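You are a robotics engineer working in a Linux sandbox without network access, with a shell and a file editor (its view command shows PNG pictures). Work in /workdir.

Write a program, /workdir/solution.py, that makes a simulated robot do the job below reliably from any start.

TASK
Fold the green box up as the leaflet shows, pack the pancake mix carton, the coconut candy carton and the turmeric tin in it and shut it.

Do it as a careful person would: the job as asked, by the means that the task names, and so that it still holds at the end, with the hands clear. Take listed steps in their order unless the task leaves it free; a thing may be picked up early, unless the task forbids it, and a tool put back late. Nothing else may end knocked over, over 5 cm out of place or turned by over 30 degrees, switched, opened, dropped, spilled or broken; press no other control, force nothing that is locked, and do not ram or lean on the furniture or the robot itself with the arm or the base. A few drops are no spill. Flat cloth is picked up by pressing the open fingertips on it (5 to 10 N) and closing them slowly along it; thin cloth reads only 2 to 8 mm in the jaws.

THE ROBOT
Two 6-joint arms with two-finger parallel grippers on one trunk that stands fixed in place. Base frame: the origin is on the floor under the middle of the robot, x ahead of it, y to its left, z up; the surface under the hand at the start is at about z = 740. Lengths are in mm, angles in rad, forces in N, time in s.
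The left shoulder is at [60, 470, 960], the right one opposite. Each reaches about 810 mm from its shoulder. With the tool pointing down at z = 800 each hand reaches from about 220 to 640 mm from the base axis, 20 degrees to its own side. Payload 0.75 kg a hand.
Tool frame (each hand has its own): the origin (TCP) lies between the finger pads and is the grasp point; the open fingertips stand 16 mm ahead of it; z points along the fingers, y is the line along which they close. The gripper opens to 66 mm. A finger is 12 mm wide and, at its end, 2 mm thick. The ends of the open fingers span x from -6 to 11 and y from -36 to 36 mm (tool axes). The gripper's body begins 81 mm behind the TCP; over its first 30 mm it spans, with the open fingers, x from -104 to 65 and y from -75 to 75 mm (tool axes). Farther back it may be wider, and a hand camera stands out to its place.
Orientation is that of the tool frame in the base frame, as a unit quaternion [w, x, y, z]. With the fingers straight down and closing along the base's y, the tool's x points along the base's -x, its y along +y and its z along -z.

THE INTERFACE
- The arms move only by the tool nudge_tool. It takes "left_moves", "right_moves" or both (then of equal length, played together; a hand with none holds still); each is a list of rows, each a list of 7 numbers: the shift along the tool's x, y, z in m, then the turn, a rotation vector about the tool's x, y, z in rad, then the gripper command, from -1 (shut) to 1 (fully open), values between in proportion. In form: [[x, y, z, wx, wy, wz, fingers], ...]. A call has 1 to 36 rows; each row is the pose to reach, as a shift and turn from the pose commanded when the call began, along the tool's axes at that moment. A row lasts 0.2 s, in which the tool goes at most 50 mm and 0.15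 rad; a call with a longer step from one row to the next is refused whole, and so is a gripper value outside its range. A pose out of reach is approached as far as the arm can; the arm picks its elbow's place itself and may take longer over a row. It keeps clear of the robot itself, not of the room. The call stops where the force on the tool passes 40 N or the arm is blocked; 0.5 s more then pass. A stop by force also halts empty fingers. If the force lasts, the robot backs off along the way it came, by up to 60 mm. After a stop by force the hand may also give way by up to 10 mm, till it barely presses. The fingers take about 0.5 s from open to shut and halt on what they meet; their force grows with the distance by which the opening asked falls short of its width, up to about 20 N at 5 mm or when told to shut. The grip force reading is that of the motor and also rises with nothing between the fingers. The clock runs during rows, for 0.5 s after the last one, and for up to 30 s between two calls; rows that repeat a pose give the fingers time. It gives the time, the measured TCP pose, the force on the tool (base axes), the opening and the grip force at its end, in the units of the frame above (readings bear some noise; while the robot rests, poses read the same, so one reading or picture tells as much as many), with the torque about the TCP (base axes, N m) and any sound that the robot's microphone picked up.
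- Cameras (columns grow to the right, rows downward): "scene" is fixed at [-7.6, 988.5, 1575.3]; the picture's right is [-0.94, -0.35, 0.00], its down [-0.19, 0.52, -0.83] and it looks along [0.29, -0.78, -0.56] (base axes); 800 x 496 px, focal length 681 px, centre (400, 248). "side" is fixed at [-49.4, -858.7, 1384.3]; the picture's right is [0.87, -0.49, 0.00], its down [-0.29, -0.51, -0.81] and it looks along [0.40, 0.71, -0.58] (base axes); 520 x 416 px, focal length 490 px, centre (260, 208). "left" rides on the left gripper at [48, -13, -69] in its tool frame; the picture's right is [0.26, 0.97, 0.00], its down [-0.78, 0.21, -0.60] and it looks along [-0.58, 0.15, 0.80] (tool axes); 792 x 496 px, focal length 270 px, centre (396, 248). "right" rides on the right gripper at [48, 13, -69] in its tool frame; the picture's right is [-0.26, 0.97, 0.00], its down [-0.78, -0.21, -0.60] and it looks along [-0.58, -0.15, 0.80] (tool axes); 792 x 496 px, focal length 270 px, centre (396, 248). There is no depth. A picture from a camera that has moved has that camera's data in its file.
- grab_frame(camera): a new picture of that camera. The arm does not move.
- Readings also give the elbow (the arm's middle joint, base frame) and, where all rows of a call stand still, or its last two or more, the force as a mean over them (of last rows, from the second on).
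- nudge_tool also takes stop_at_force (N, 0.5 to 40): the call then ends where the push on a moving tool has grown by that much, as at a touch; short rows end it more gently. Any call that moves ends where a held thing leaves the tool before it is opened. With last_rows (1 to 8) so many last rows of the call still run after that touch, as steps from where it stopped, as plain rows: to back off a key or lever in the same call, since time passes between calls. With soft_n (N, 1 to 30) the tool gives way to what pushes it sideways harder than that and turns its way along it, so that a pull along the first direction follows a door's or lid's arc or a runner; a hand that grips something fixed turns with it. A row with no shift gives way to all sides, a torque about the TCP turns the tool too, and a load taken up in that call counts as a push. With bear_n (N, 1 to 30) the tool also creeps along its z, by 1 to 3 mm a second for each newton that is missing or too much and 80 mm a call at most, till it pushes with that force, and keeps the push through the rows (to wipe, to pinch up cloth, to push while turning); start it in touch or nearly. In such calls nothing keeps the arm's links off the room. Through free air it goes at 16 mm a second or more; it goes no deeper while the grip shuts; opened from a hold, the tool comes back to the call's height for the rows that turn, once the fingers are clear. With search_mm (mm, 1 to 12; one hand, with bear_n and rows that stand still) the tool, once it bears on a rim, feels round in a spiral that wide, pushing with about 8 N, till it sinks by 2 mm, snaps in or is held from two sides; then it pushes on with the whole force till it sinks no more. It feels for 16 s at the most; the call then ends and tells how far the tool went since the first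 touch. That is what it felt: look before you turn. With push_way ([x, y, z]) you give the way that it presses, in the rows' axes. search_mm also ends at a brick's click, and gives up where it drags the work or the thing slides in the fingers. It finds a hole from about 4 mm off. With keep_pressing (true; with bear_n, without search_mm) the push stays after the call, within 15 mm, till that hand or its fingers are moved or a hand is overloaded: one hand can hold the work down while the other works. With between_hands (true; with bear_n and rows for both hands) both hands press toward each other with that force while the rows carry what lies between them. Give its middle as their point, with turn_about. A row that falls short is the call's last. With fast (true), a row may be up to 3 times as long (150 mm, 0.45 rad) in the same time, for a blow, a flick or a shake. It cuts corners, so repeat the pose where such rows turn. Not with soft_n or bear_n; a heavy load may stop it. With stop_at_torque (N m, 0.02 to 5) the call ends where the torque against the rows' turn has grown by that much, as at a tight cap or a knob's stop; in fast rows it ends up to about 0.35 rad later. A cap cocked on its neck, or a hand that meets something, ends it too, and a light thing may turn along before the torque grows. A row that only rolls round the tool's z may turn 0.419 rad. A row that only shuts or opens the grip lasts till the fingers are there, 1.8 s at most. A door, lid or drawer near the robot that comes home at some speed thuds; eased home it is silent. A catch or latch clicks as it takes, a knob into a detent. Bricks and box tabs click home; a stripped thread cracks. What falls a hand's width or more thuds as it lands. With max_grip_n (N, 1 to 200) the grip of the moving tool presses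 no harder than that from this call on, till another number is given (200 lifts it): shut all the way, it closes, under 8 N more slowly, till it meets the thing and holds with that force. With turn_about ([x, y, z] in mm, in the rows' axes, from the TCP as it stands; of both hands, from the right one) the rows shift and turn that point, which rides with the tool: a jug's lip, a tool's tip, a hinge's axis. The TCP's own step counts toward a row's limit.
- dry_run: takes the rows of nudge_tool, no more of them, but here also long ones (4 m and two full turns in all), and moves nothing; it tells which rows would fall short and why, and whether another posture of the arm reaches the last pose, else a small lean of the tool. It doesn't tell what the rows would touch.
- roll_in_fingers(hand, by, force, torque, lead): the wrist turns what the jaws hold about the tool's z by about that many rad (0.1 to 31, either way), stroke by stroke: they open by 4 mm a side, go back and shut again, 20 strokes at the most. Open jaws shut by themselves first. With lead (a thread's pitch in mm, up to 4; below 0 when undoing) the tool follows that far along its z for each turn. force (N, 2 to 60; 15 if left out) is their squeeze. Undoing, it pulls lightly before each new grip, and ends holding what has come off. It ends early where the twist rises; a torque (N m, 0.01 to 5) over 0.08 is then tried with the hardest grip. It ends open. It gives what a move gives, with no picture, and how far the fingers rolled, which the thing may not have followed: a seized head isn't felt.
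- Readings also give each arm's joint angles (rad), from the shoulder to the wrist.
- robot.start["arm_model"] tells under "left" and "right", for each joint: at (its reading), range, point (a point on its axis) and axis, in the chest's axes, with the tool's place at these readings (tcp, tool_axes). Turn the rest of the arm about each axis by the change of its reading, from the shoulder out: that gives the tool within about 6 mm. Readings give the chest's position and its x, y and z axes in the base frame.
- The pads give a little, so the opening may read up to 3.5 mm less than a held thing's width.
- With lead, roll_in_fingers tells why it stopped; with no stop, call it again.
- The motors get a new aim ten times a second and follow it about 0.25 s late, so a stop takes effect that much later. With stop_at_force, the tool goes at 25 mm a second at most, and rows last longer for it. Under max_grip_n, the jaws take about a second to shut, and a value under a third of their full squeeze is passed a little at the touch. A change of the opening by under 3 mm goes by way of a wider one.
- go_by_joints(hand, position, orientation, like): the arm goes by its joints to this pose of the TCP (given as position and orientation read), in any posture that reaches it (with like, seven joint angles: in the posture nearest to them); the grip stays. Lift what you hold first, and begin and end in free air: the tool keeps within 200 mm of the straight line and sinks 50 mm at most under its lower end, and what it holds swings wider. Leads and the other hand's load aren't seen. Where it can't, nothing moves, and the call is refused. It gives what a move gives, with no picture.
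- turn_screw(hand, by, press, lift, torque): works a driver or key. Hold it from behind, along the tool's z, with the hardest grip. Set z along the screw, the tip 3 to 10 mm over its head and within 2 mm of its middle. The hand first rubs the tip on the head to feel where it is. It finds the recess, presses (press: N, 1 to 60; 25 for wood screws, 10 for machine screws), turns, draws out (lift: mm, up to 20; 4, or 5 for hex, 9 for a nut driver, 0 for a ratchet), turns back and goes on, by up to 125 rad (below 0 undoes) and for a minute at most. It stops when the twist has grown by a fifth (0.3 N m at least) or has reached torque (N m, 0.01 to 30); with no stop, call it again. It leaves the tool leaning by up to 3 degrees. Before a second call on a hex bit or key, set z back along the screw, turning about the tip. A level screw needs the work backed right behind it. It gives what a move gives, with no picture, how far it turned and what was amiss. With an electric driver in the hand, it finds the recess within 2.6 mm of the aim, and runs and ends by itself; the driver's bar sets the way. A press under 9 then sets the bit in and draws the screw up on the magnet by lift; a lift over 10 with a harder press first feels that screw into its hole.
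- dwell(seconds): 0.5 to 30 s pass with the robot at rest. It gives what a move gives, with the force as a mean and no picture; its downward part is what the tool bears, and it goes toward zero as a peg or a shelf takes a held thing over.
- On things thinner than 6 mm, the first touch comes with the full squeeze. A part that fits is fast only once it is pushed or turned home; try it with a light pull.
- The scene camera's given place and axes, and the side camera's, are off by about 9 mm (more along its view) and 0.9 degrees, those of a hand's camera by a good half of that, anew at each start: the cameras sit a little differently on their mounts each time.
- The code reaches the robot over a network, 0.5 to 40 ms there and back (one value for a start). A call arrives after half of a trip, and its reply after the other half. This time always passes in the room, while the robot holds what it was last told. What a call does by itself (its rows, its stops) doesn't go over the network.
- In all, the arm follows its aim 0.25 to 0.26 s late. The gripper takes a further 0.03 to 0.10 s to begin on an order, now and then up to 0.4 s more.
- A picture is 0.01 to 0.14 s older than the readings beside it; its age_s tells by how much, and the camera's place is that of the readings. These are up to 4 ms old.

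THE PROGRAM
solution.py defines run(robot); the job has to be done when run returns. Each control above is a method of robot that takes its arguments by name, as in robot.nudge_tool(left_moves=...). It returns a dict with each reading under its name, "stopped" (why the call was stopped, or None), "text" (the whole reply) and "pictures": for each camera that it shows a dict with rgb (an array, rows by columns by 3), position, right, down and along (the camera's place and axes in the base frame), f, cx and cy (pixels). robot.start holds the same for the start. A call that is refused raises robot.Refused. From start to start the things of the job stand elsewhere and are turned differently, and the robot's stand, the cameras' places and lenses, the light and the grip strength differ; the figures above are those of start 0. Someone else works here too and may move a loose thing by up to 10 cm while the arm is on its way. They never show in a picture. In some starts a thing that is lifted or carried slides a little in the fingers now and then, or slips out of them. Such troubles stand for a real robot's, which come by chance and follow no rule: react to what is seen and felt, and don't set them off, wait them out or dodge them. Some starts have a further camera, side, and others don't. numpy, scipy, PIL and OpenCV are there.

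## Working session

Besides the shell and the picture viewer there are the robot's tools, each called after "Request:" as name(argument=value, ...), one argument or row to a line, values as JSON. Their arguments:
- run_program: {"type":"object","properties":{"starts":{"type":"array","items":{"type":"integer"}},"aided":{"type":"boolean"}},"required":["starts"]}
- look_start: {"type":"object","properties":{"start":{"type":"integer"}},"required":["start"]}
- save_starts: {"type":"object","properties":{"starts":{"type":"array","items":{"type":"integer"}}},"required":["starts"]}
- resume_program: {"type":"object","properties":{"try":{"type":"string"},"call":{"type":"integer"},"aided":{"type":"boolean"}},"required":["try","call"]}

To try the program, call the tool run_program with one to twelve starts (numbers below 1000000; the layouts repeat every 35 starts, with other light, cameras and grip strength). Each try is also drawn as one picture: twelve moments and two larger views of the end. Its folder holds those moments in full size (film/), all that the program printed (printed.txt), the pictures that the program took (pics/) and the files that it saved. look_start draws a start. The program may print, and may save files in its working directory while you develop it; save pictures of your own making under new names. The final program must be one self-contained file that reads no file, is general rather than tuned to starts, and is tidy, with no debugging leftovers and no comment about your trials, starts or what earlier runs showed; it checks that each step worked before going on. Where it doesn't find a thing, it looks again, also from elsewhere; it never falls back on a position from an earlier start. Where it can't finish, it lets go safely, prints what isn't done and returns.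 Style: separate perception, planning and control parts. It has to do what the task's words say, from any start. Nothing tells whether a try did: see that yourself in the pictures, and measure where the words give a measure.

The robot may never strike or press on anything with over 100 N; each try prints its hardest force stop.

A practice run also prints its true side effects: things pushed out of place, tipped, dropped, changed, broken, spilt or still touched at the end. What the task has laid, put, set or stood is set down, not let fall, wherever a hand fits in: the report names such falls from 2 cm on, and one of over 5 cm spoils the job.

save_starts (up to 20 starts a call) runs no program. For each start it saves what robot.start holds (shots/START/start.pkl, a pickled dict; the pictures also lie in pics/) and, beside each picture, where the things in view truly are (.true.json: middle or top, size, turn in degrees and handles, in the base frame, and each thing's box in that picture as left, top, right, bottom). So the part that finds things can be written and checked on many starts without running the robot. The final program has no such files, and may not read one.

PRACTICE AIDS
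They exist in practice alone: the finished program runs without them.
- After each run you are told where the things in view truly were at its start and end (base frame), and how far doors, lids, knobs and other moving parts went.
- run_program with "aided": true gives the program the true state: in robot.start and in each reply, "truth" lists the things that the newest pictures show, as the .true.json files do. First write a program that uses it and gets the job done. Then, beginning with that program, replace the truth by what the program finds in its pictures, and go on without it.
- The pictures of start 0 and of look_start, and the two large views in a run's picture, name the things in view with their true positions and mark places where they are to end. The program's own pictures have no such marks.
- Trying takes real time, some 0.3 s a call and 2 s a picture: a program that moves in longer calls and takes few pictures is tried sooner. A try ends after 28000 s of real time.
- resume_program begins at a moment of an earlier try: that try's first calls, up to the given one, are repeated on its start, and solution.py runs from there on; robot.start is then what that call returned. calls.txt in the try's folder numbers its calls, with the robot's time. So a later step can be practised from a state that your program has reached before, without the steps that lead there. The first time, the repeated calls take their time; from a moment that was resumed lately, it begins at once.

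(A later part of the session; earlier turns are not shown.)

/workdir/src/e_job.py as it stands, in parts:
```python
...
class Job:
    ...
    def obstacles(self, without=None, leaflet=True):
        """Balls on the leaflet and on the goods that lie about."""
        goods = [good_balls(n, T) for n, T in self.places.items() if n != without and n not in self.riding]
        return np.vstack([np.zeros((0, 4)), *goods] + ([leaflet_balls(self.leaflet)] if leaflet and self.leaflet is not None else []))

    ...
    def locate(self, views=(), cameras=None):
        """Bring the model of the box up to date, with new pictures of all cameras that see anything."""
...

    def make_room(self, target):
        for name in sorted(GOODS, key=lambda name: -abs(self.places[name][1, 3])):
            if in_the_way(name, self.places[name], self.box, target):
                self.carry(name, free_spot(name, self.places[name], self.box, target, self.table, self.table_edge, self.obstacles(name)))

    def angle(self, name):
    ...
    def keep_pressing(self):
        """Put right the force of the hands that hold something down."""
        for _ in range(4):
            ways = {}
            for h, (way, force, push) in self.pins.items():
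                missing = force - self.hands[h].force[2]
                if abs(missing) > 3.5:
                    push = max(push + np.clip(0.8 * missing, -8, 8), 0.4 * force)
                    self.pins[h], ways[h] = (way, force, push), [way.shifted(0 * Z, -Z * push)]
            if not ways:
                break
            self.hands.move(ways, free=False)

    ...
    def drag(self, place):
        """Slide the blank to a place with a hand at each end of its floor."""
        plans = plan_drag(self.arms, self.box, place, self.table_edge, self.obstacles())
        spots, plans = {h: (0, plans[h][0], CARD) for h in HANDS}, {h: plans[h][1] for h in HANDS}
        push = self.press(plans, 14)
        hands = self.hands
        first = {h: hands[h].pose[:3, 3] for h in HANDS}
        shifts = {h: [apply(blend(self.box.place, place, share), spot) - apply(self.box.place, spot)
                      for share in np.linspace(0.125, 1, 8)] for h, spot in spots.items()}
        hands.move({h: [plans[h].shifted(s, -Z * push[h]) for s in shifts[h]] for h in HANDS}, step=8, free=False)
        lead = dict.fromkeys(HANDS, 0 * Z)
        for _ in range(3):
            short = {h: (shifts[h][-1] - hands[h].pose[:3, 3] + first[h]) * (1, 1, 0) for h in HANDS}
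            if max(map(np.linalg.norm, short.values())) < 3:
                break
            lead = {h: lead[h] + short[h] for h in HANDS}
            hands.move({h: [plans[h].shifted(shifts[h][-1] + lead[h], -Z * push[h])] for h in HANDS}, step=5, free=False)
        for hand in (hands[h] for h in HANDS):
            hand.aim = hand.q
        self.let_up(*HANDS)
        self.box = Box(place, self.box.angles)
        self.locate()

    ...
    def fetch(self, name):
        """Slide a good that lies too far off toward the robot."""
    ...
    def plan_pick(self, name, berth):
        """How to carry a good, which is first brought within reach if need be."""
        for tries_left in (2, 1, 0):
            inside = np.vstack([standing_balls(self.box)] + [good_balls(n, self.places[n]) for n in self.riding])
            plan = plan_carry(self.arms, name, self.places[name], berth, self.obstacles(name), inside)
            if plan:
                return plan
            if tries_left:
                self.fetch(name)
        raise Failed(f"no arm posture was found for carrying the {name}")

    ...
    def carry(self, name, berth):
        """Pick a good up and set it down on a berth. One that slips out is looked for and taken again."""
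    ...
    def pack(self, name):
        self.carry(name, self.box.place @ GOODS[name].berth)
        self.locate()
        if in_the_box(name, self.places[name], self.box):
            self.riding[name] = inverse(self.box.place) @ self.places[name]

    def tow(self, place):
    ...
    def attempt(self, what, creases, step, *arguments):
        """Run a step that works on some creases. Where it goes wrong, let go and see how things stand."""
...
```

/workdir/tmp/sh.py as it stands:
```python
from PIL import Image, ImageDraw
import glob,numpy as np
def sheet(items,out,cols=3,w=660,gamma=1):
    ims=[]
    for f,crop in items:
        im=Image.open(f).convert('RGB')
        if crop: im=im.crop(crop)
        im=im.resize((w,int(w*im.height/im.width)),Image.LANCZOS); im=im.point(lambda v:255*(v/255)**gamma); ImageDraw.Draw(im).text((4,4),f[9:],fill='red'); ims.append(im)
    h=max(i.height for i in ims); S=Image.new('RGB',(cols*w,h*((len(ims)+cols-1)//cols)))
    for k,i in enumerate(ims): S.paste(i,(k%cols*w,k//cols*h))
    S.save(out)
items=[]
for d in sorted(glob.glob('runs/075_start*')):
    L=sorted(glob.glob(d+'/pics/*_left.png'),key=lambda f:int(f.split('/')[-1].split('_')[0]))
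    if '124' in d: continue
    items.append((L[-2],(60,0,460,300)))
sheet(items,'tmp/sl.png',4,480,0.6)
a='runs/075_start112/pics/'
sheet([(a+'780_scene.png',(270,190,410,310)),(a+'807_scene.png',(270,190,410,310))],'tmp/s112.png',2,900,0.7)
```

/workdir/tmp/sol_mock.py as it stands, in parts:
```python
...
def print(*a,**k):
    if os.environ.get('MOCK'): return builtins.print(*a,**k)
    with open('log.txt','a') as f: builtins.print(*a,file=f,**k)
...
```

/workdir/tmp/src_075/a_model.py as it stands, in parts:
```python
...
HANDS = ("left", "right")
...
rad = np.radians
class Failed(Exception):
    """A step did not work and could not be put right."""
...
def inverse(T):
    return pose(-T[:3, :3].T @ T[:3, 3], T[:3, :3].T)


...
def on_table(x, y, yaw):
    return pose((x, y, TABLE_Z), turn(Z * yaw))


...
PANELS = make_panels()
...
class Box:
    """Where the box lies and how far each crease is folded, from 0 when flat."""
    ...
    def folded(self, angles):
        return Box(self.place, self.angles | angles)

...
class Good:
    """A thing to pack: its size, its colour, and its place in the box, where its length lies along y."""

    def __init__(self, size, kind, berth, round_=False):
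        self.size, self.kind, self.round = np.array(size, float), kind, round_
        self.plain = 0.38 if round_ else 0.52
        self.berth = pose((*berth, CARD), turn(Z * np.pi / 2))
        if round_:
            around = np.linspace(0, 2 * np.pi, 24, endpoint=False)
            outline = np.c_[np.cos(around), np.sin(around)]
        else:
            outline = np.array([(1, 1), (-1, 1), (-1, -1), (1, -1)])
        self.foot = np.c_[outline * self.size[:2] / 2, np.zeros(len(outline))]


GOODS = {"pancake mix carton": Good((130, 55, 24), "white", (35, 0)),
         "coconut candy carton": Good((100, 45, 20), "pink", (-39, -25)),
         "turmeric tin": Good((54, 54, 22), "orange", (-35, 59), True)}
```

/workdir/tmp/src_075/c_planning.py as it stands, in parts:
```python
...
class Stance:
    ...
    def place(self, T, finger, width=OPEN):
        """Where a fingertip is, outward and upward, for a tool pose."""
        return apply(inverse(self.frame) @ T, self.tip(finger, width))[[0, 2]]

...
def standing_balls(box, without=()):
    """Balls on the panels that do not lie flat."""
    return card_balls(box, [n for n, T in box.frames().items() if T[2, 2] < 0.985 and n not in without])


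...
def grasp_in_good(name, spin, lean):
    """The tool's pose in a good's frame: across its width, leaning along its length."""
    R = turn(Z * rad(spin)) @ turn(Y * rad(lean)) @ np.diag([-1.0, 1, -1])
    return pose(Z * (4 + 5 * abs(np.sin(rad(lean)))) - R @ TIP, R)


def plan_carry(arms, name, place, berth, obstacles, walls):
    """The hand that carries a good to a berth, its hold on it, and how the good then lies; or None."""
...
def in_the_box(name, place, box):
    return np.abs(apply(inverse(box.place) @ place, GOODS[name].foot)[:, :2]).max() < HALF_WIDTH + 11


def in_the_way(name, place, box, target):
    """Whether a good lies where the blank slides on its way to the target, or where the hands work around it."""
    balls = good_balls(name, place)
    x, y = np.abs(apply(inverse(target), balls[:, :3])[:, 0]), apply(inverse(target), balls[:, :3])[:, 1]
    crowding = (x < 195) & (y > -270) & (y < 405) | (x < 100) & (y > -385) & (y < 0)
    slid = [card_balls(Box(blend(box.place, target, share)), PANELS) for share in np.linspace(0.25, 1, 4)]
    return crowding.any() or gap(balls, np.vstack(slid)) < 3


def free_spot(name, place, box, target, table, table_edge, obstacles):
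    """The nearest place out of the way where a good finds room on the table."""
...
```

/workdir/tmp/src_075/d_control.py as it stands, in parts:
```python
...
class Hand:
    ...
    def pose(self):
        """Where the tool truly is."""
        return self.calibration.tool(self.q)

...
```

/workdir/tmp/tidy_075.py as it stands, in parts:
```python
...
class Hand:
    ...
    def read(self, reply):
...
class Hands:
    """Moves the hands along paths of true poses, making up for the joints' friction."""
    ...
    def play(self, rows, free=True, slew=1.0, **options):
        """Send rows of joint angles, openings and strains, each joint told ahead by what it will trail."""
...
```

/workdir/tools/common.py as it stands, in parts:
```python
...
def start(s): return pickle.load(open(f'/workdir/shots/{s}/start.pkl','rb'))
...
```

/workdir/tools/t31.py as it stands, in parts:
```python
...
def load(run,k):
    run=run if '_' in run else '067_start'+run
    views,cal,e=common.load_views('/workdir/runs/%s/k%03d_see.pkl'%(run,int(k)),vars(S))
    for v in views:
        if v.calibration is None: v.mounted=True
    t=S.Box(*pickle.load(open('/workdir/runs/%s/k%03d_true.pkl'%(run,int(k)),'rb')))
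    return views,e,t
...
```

View /workdir/tmp/m1.png

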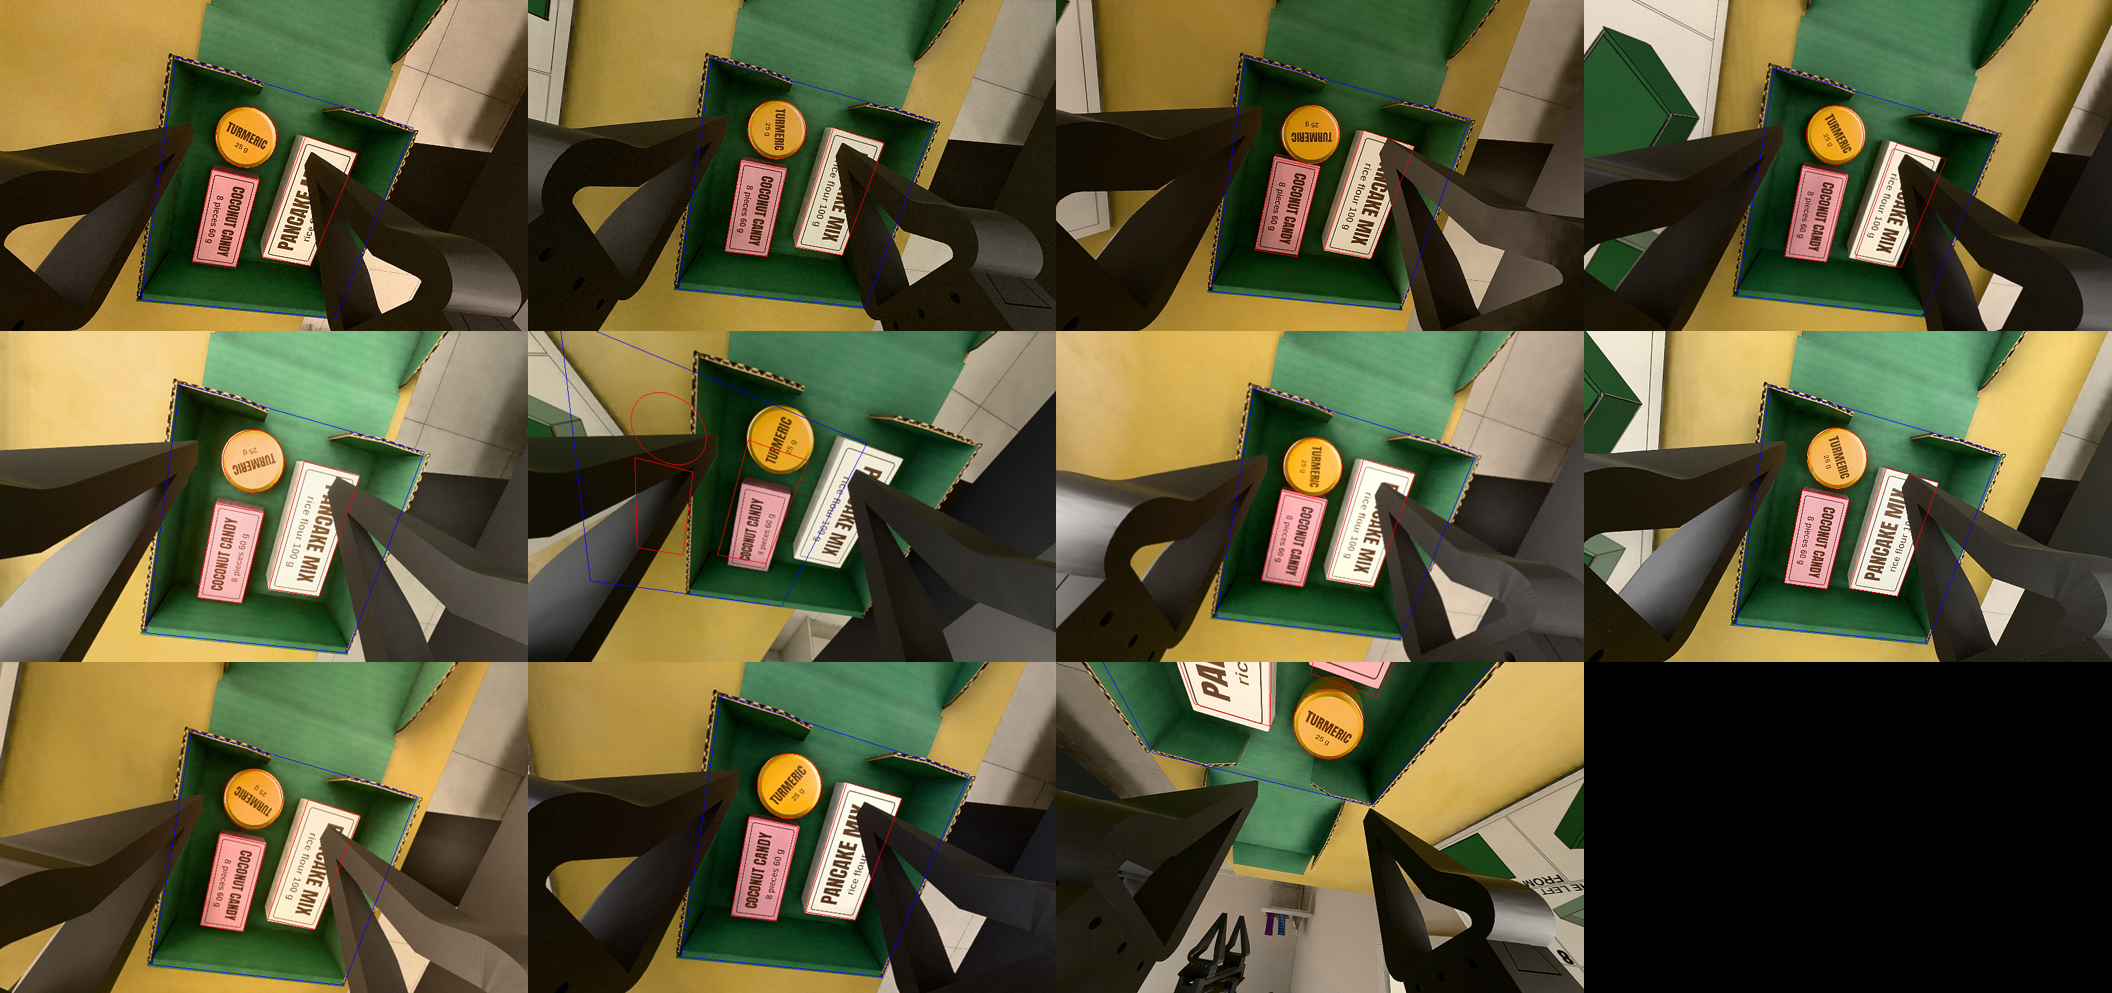

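```bash
cd /workdir; python3 - <<'E'
def sub(f,a,b):
    s=open(f).read(); assert a in s,(f,a); open(f,'w').write(s.replace(a,b))
m='src/a_model.py'; j='src/e_job.py'; p='src/c_planning.py'
sub(m,'''its place in the box, where its length lies along y."""

    def __init__(self, size, kind, berth, round_=False):
        self.size, self.kind, self.round = np.array(size, float), kind, round_''','''its place in the box, where its length lies along y within some play."""

    def __init__(self, size, kind, berth, play, round_=False):
        self.size, self.kind, self.play, self.round = np.array(size, float), kind, play, round_''')
sub(m,'"white", (35, 0))','"white", (35, 3), 13)')
sub(m,'"pink", (-39, -25))','"pink", (-39, -24), 3.5)')
sub(m,'(-35, 59), True)','(-35, 60), 18, True)')
sub(p,'''def in_the_way(name''','''def on_its_berth(name, place, box):
    """Whether a packed good leaves room for the flap, for the wings and for the other goods."""
    good = GOODS[name]
    return np.all(np.abs((inverse(box.place) @ place - good.berth)[:2, 3]) < (12, good.play))


def in_the_way(name''')
sub(j,'''    def make_room(self, target):
        for name in sorted(GOODS, key=lambda name: -abs(self.places[name][1, 3])):
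            if in_the_way(name, self.places[name], self.box, target):
                self.carry(name, free_spot(name, self.places[name], self.box, target, self.table, self.table_edge, self.obstacles(name)))
''','''    def set_aside(self, name, target):
        self.carry(name, free_spot(name, self.places[name], self.box, target, self.table, self.table_edge, self.obstacles(name)))

    def make_room(self, target):
        """Take the goods out of the way of the blank and of the hands that fold it."""
        for name in 2 * sorted(GOODS, key=lambda name: -abs(self.places[name][1, 3])):
            if in_the_way(name, self.places[name], self.box, target):
                self.attempt(f"setting the {name} aside", (), self.set_aside, name, target)
''')
sub(j,'''        """How to carry a good, which is first brought within reach if need be."""
        for tries_left in (2, 1, 0):''','''        """How to carry a good, which is first looked for anew and brought within reach if need be."""
        for remedy in (self.look_for, self.fetch, self.fetch, None):''')
sub(j,'''            if tries_left:
                self.fetch(name)
''','''            if remedy:
                remedy(name)
''')
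sub(j,'''        self.carry(name, self.box.place @ GOODS[name].berth)
        self.locate()
        if in_the_box(name, self.places[name], self.box):
            self.riding[name] = inverse(self.box.place) @ self.places[name]
''','''        self.carry(name, self.box.place @ GOODS[name].berth)
        self.locate()
''')
sub(j,'''            for _ in range(3):
                if name not in self.riding:
                    self.attempt("packing the " + name, (), self.pack, name)
            if name not in self.riding:
                raise Failed(f"the {name} could not be packed")
''','''            for _ in range(4):
                self.attempt("packing the " + name, (), self.pack, name)
                if on_its_berth(name, self.places[name], self.box):
                    break
            if not in_the_box(name, self.places[name], self.box):
                raise Failed(f"the {name} could not be packed")
            self.riding[name] = inverse(self.box.place) @ self.places[name]
            print(f"The {name} lies in the box at", self.riding[name][:2, 3].round())
''')
E
sed -n '/^def find_good/,/^def /p;/^def misfit/,/^def /p' src/b_perception.py; sed -n '/^def rank/,/^def /p;/^def best_of/,/^def /p;/^def lid_point/,/^def /p' src/c_planning.py; grep -n "DEBUG" src/e_job.py | tail -12; for s in 39 49 80 90 43 52 62; do echo == $s; grep -n -i "press\|home" runs/074_start$s/log.txt | tail -3 | cut -c1-200; tail -6 runs/074_start$s/log.txt | head -3| cut -c1-160; done
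cat > tmp/f1.py <<'E'
import sys,pickle,numpy as np
sys.path.insert(0,'/workdir/tmp')
from tidy_075 import *
class R: start=pickle.load(open('/workdir/shots/0/start.pkl','rb'))
H=Hands(R); arms={h:H[h].arm for h in HANDS}
name=list(GOODS)[int(sys.argv[1])]; x=int(sys.argv[2]); sg=-1 if 'panc' in name else 1
box=Box(on_table(385,34,np.pi)).folded({k:rad(90) for k in PANELS if k not in('floor','back','lid','flap')})
row=[]
for y in (340,400,470,540,600):
    row.append(''.join('.' if plan_carry(arms,name,on_table(x,sg*y,rad(a)),box.place@GOODS[name].berth,np.array([[900,0,0,1.]]),standing_balls(box)) else 'X' for a in ((0,40,90,135) if 'tin' not in name else (0,))))
print(name[:4],x,*row)
E
(for g in 0 1; do for x in 240 270 300 600 650 700; do OMP_NUM_THREADS=1 timeout 60 python3 tmp/f1.py $g $x & done; done; wait) | sort
```

```text
def misfit(views, box):
    """How much of the box's silhouette the pictures show as bare table."""
    table = card = 1e-3
    for view in views:
        inside = cv2.erode(view.silhouette(box), np.ones((5, 5), np.uint8)) > 0
        weight = 12 if view.mounted else 1
        table += weight * view.kinds["table"][inside].sum(dtype=float)
        card += weight * view.kinds["card"][inside].sum(dtype=float)
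    return table / (table + card)


def green_cover(views, box):
def find_good(views, name, cells):
    """A good's rough place on some cells of the grid, or None."""
    good = GOODS[name]
    seen = overview(views, 0.8 * good.size[2])
    own, table = seen[good.kind] * cells, seen["table"] + seen["card"]
    x, y = good.size[:2] / 2 + 10
    rim = [rectangle(s * x, s * (x + 14), -y, y) for s in (1, -1)] + [rectangle(-x, x, s * y, s * (y + 14)) for s in (1, -1)]
    layers = [([good.foot], 2 * own - table), (rim, 0.7 * table - 1.5 * own)]
    cover, place = best_match(layers, [0.0] if good.round else rad(np.arange(0, 180, 7.5)), 100)
    print("  found", name[:7], round(cover, 2), np.round(place[:2, 3]))  # DEBUG
    return place if cover > 1.0 else None


def fit_good(views, name, guess, height=0.0):
def rank(arm, options, avoid=(), count=1):
    """The options (cost, way points, anything) that suit the arm best and keep clear, with cost and swept balls.

    avoid lists balls, the distance wanted from them and whether the fingertips may touch them.
    """
    best = []
    for cost, ways, option in sorted(options, key=lambda o: o[0]):
        limit = best[-1][0] if len(best) == count else 40.0
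        if cost >= limit:
            break
        swept = sweep(arm, ways)
        if swept and cost + swept[0] < limit:
            cost, balls = cost + swept[0], swept[1]
            for obstacle, wanted, touching in avoid:
                if cost < limit:
                    cost += tightness(gap(balls[:, TIP_BALLS * touching:].reshape(-1, 4), obstacle), wanted)
            if cost < limit:
                best = sorted(best + [(cost, option, balls.reshape(-1, 4))], key=lambda o: o[0])[:count]
    return best


def best_of(plans, what):
def best_of(plans, what):
    """Of plans (cost, ...), the cheapest, without its cost."""
    if not plans:
        raise Failed(f"no arm posture was found for {what}")
    plan = min(plans, key=lambda p: p[0])
    print("  plan", what, round(plan[0], 1))  # DEBUG
    return plan[1:]


def looking_pose(side, x, y, z, ahead, inward, roll):
def lid_point(angle, radius, under=CARD / 2):
    """A point on the lid's outer face, with the back wall and then the lid folded by so many degrees in all."""
    return polar(WALL, min(angle, 90)) + polar(radius, angle, under)


def flap_point(angle, flap, radius, under=CARD / 2):
713:        self.lid_note("rest")  # DEBUG
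719:        self.lid_note("pushed")  # DEBUG
732:                self.lid_note("righting")  # DEBUG
737:        self.lid_note("backstop")  # DEBUG
747:            print("  wall", round(wall, 1), "force", round(hand.force @ away, 1))  # DEBUG
756:        self.lid_note("left")  # DEBUG
771:            self.lid_note("eased")  # DEBUG
786:            self.lid_note("tuck")  # DEBUG
792:            self.lid_note("shut")  # DEBUG
795:        self.lid_note("end")  # DEBUG
849:        state(self)  # DEBUG
921:        import traceback; print(traceback.format_exc())  # DEBUG
== 39
end [87, 88, 90, 92, 101] [395.  65.] 177 {'left': [[-203.0, 74.0], [-137.0, 83.0]], 'right': [[-18.0, 136.0], [31.0, 109.0]]} [[-1.0, -2.0], [0.0, -2.0]]
  misfit 0.004
  SEE k64  [-1.   0.5] -0.4 back 87:+0 lid 88:+0
== 49
end [87, 88, 90, 98, 101] [407.  32.] 174 {'left': [[-229.0, 89.0], [-164.0, 98.0]], 'right': [[-48.0, 128.0], [1.0, 101.0]]} [[-0.0, -2.0], [0.0, -3.0]]
  misfit 0.081
  SEE k68  [-1.5  0.4] 0.8 back 87:+0 lid 88:-1
== 80
end [89, 93, 87, 98, 102] [394.  29.] 177 {'left': [[-229.0, 94.0], [-164.0, 104.0]], 'right': [[-53.0, 131.0], [-4.0, 105.0]]} [[0.0, -1.0], [-0.0, -2.0]]
  misfit 0.036
  SEE k69  [-1.6  1.8] 0.7 back 89:-0 lid 93:-3
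== 90
end [89, 93, 87, 101, 102] [394.  39.] 180 {'left': [[-219.0, 92.0], [-156.0, 102.0]], 'right': [[-45.0, 133.0], [3.0, 106.0]]} [[0.0, -2.0], [1.0, -2.0]]
  misfit 0.026
  SEE k65 BAD [-0.6  0.4] 0.7 back 89:+3 lid 93:-7
== 43
end [89, 93, 87, 95, 102] [390.  34.] 178 {'left': [[-230.0, 94.0], [-165.0, 104.0]], 'right': [[-53.0, 129.0], [-3.0, 102.0]]} [[1.0, -2.0], [-0.0, -3.0]]
  misfit 0.000
  SEE k61  [ 0.3 -0.2] -0.2 back 89:-1 lid 93:-3
== 52
end [88, 94, 86, 99, 102] [388.  28.] 179 {'left': [[-229.0, 91.0], [-166.0, 100.0]], 'right': [[-51.0, 133.0], [-2.0, 106.0]]} [[1.0, -2.0], [-0.0, -2.0]]
  misfit 0.045
  SEE k65  [-1.2 -1.4] -0.1 back 88:-1 lid 94:-3
== 62
end [90, 92, 88, 94, 102] [391.  34.] 177 {'left': [[-230.0, 92.0], [-164.0, 102.0]], 'right': [[-50.0, 129.0], [-0.0, 101.0]]} [[1.0, -2.0], [-0.0, -1.0]]
  misfit 0.039
  SEE k66  [1.2 0.6] 0.1 back 90:-0 lid 92:+1
coco 240 .... .... .... .... ....
coco 270 .... .... .... .... ....
coco 300 .... .... .... .... ....
coco 600 .... .... .... .... ....
coco 650 .... .... .... .... ....
coco 700 ..X. ..X. ..X. ..X. ..XX
panc 240 .... .... .... .... ....
panc 270 .... .... .... .... ....
panc 300 .... .... .... .... ....
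panc 600 .... .... .... .... ....
panc 650 .... .... .... .... ....
panc 700 ..XX ..X. ..X. ..X. ..X.
```

```bash
cd /workdir; for s in 39 49 80 90 43 52 62; do echo == $s; grep "^shut" runs/074_start$s/log.txt | tail -2 | cut -c1-170; done; grep -n -A7 "def lid_note" src/e_job.py; python3 - <<'E'
exec(open('/workdir/tmp/sh.py').read().split('items=[]')[0])
sheet([(f'runs/075_start{s}/pics/{n}_left.png',None) for s,n in ((117,696),(117,718),(112,706),(112,729),(123,694),(131,700))],'tmp/sl.png',3,620)
E
sed -n '/^def track_box/,/^def /p' src/b_perception.py
```

```text
== 39
shut [87, 89, 90, 92, 101] [396.  65.] 176 {'left': [[-195.0, 52.0], [-130.0, 62.0]], 'right': [[-15.0, 70.0], [34.0, 44.0]]} [[-7.0, 24.0], [0.0, 1.0]]
shut [87, 89, 90, 92, 101] [396.  64.] 176 {'left': [[-195.0, 52.0], [-131.0, 62.0]], 'right': [[-16.0, 70.0], [33.0, 44.0]]} [[-7.0, 28.0], [0.0, 0.0]]
== 49
shut [87, 89, 90, 99, 101] [404.  29.] 174 {'left': [[-233.0, 57.0], [-169.0, 67.0]], 'right': [[-47.0, 66.0], [2.0, 41.0]]} [[-9.0, 34.0], [2.0, 1.0]]
shut [87, 89, 90, 99, 101] [404.  29.] 174 {'left': [[-234.0, 57.0], [-169.0, 67.0]], 'right': [[-47.0, 66.0], [2.0, 41.0]]} [[-9.0, 32.0], [2.0, 1.0]]
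== 80
shut [89, 93, 87, 98, 102] [394.  29.] 177 {'left': [[-233.0, 41.0], [-167.0, 49.0]], 'right': [[-52.0, 82.0], [-4.0, 56.0]]} [[0.0, 5.0], [-0.0, 6.0]]
shut [89, 93, 87, 98, 102] [394.  29.] 177 {'left': [[-232.0, 40.0], [-167.0, 49.0]], 'right': [[-53.0, 82.0], [-4.0, 56.0]]} [[-0.0, 16.0], [2.0, 7.0]]
== 90
shut [89, 93, 87, 101, 102] [394.  39.] 180 {'left': [[-223.0, 40.0], [-160.0, 49.0]], 'right': [[-43.0, 76.0], [6.0, 50.0]]} [[-1.0, 13.0], [-0.0, 1.0]]
shut [89, 93, 87, 101, 102] [394.  39.] 180 {'left': [[-223.0, 40.0], [-159.0, 49.0]], 'right': [[-43.0, 76.0], [6.0, 50.0]]} [[-1.0, 17.0], [1.0, 0.0]]
== 43
shut [89, 93, 87, 95, 102] [390.  34.] 178 {'left': [[-233.0, 39.0], [-168.0, 48.0]], 'right': [[-53.0, 82.0], [-4.0, 56.0]]} [[-1.0, 6.0], [-0.0, 6.0]]
shut [89, 93, 87, 95, 102] [390.  34.] 178 {'left': [[-233.0, 39.0], [-168.0, 48.0]], 'right': [[-53.0, 82.0], [-4.0, 56.0]]} [[-1.0, 12.0], [-0.0, 7.0]]
== 52
shut [88, 94, 86, 99, 102] [388.  28.] 179 {'left': [[-234.0, 41.0], [-171.0, 49.0]], 'right': [[-53.0, 84.0], [-5.0, 57.0]]} [[-0.0, 5.0], [1.0, 7.0]]
shut [88, 94, 86, 99, 102] [388.  28.] 179 {'left': [[-234.0, 40.0], [-170.0, 48.0]], 'right': [[-53.0, 84.0], [-5.0, 57.0]]} [[-1.0, 10.0], [1.0, 9.0]]
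== 62
shut [90, 92, 88, 94, 102] [391.  34.] 177 {'left': [[-234.0, 38.0], [-168.0, 46.0]], 'right': [[-51.0, 85.0], [-2.0, 58.0]]} [[0.0, 5.0], [1.0, 10.0]]
shut [90, 92, 88, 94, 102] [391.  34.] 177 {'left': [[-234.0, 38.0], [-168.0, 46.0]], 'right': [[-51.0, 85.0], [-2.0, 58.0]]} [[1.0, 12.0], [0.0, 10.0]]
679:    def lid_note(self, tag):  # DEBUG
680-        b = true_box(self.hands, True); S = Stance(b, "back", 0, 0, 1)  # DEBUG
681-        tips = {h: [np.round(apply(inverse(S.frame) @ self.hands[h].pose, (4, s * self.hands[h].width / 2, 16))[[0, 2]]).tolist() for s in (1, -1)] for h in HANDS}  # DEBUG
682-        print(tag, [round(np.degrees(b.angles[n])) for n in ("back", "lid", "flap", "near wing", "far wing")], np.round(b.place[:2, 3]), round(np.degrees(yaw_of(b.place))), tips, [np.round(S.across(self.hands[h].force)).tolist() for h in HANDS])  # DEBUG
683-
684-    def lift_lid(self, stance):
685-        """Raise the back wall by the flap, till it stays well up."""
686-        hands, flap, first = self.hands, self.angle("flap"), max(self.lid_angle - 6, 0)
def track_box(views, guess, creases, shift):
    """The box near a guess, of which the given creases may be anywhere within their ranges of degrees."""
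    loose = [name for crease in creases for name in family(crease)]
    box = fit_box(views, guess, shift=shift, reaches=(3 * shift, 2 * shift, 9, 5, 3), ignored=loose)
    if creases:
        box = search_creases(views, box, creases)
        box = fit_box(views, box, dict.fromkeys(creases, rad(2)), shift=3, reaches=(8, 5, 3))
    return box


def stencil(outlines, yaw, reach):
```

View /workdir/tmp/sl.png

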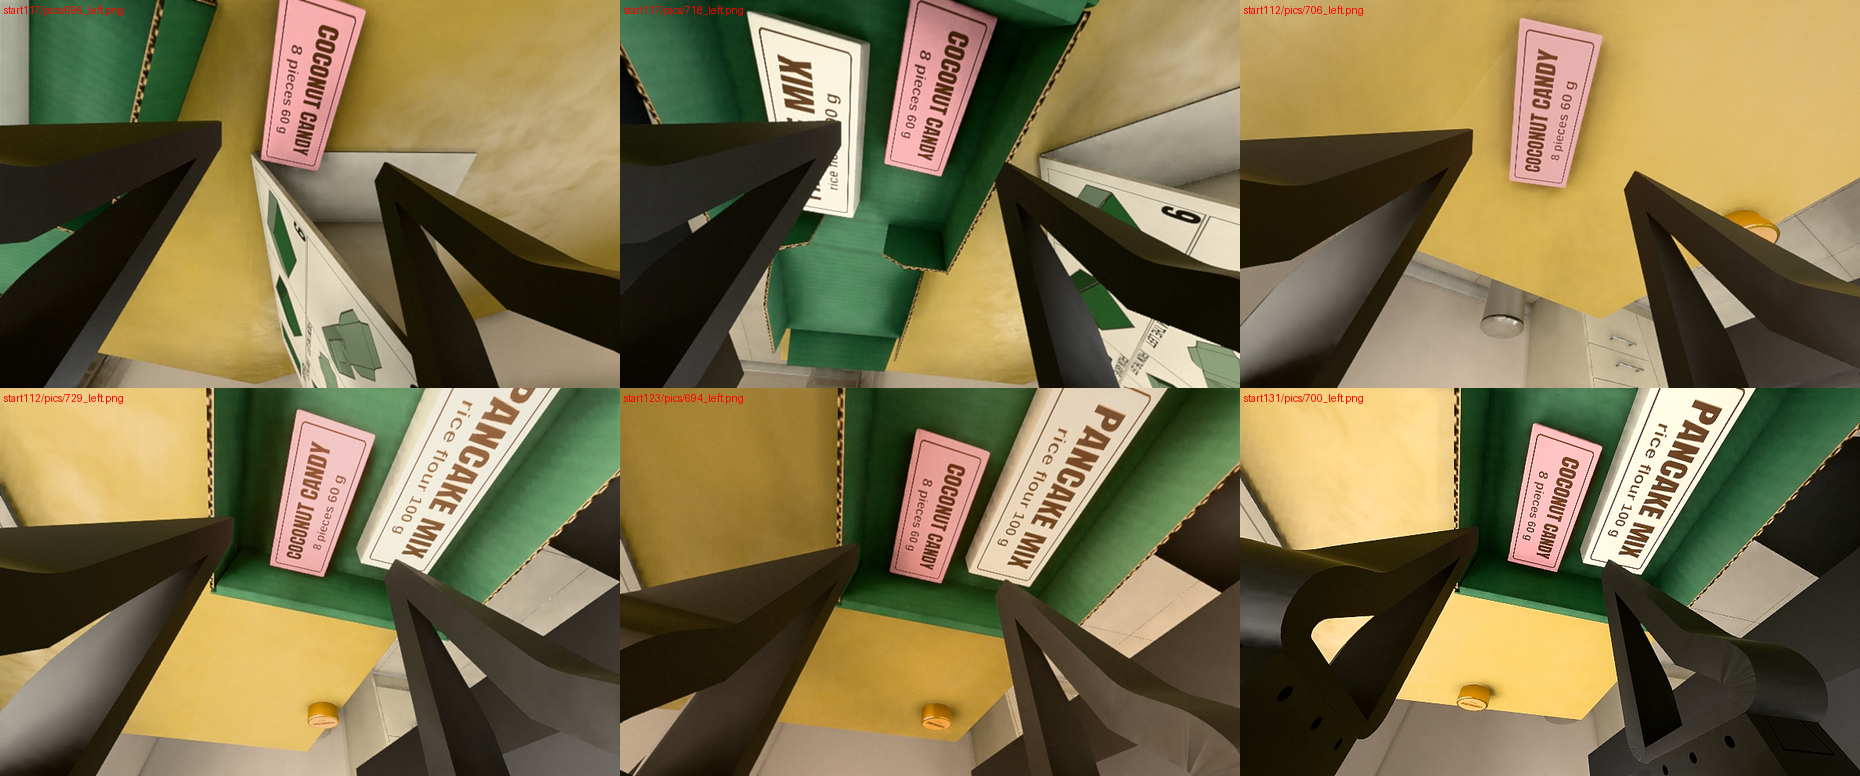

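```bash
cd /workdir; python3 - <<'E'
import json,numpy as np,sys
sys.path.insert(0,'tmp')
from tidy_075 import *
M=pose([48,-13,-69],np.array([[0.26,0.97,0],[-0.78,0.21,-0.60],[-0.58,0.15,0.80]]).T)
for s,n in ((112,761),(108,703),(103,690),(128,731)):
    p=json.load(open(f'runs/075_start{s}/pics/{n}_left.json'))
    C=pose(p['position'],np.array([p[k] for k in('right','down','along')]).T)
    T=inverse(on_table(385,34,np.pi))@C@inverse(M); print(np.round(T[:3].T,2).tolist())
for spin in (0,180):
  for lean in (35,-35): print(spin,lean,np.round((pose(80*Z)@GOODS['turmeric tin'].berth@grasp_in_good('turmeric tin',spin,lean))[:3].T,2).tolist())
E
sed -n '/    def go(/,/    def [a-z]/p' src/d_control.py; sed -n 1,16p src/c_planning.py; sed -n '/^def carrying_height/,/^def /p' src/c_planning.py
```

```text
[[0.06, 0.93, 0.37], [1.0, -0.05, -0.04], [-0.03, 0.38, -0.93], [-28.12, 47.42, 106.26]]
[[-0.04, 0.92, 0.4], [1.0, 0.05, -0.01], [-0.04, 0.4, -0.92], [-35.93, 51.7, 106.51]]
[[0.01, 0.93, 0.39], [1.0, -0.0, -0.02], [-0.03, 0.39, -0.92], [-40.07, 44.03, 99.7]]
[[-0.1, 0.9, 0.43], [1.0, 0.08, 0.08], [0.03, 0.43, -0.9], [-40.97, 41.31, 101.5]]
0 35 [[-0.0, -0.82, 0.57], [-1.0, 0.0, 0.0], [-0.0, -0.57, -0.82], [-35.0, 71.45, 100.58]]
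0 -35 [[-0.0, -0.82, -0.57], [-1.0, 0.0, 0.0], [0.0, 0.57, -0.82], [-35.0, 53.1, 105.17]]
180 35 [[0.0, 0.82, 0.57], [1.0, -0.0, 0.0], [0.0, 0.57, -0.82], [-35.0, 46.55, 100.58]]
180 -35 [[0.0, 0.82, -0.57], [1.0, -0.0, 0.0], [-0.0, -0.57, -0.82], [-35.0, 64.9, 105.17]]
    def go(self, name, way, obstacles):
        """Go to a way point through free air, around some balls and the other arm."""
        hand = self[name]
        way = way if isinstance(way, Way) else Way(way)
        grip = hand.grip if way.grip is None else way.grip
        q = hand.calibration.joints(way.T)
        if q is None:
            raise Failed(f"the {name} hand cannot reach {np.round(way.T[:3, 3])}")
        path, least = plan_route(hand.arm, hand.aim, q, max(grip, hand.grip),
                                 np.vstack([obstacles, self.balls(other(name))]))
        if least < 4:
            raise Failed(f"the {name} hand has no free way to {np.round(way.T[:3, 3])}")
        return self.play({name: [(q, grip, np.zeros(6)) for q in path]})

    def set_grip(self, name, widths, force):

# =====================================================================================
# PLANNING
# =====================================================================================

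OPEN, AJAR = 66.0, 24.0
SCOOP, RAMP = -11.0, -32.0
EAR_GRIPPED, EAR_LEVER, EAR_FOLDED, PRECREASED = -12.0, 28.0, 80.0, 22.0
LEVER_STEPS = ((0.5, 1.5), (1.5, 4), (3, 8), (5, 14), (7, 22), (10, 32), (13, 42), (18, 49), (24, 52), (30, 52), (36, 52))
LID_SET, LID_LIFTED, LID_LEANING, LID_HELD, LID_SHUT = 80.0, 73.0, 105.0, 151.0, 173.0
LID_CREASES, PACKING_PLACE = ("back", "lid"), (385, 34, 180, 12)
PLATFORM_X, PLATFORM_Z = 173.0, 837.0
ROW_TURNS = np.array([0.07, 0.07, 0.08, 0.12, 0.12, 0.13])


class Way:
def carrying_height(start, end, balls):
    """How far above the table a good has to travel, to pass over what stands between two places."""
    track = np.linspace(start[:2, 3], end[:2, 3], 15)
    near = cdist(balls[:, :2], track).min(axis=1) < 85
    return (balls[near, 2] + balls[near, 3] - TABLE_Z).max(initial=5) + 14


def leaflet_balls(leaflet):
```

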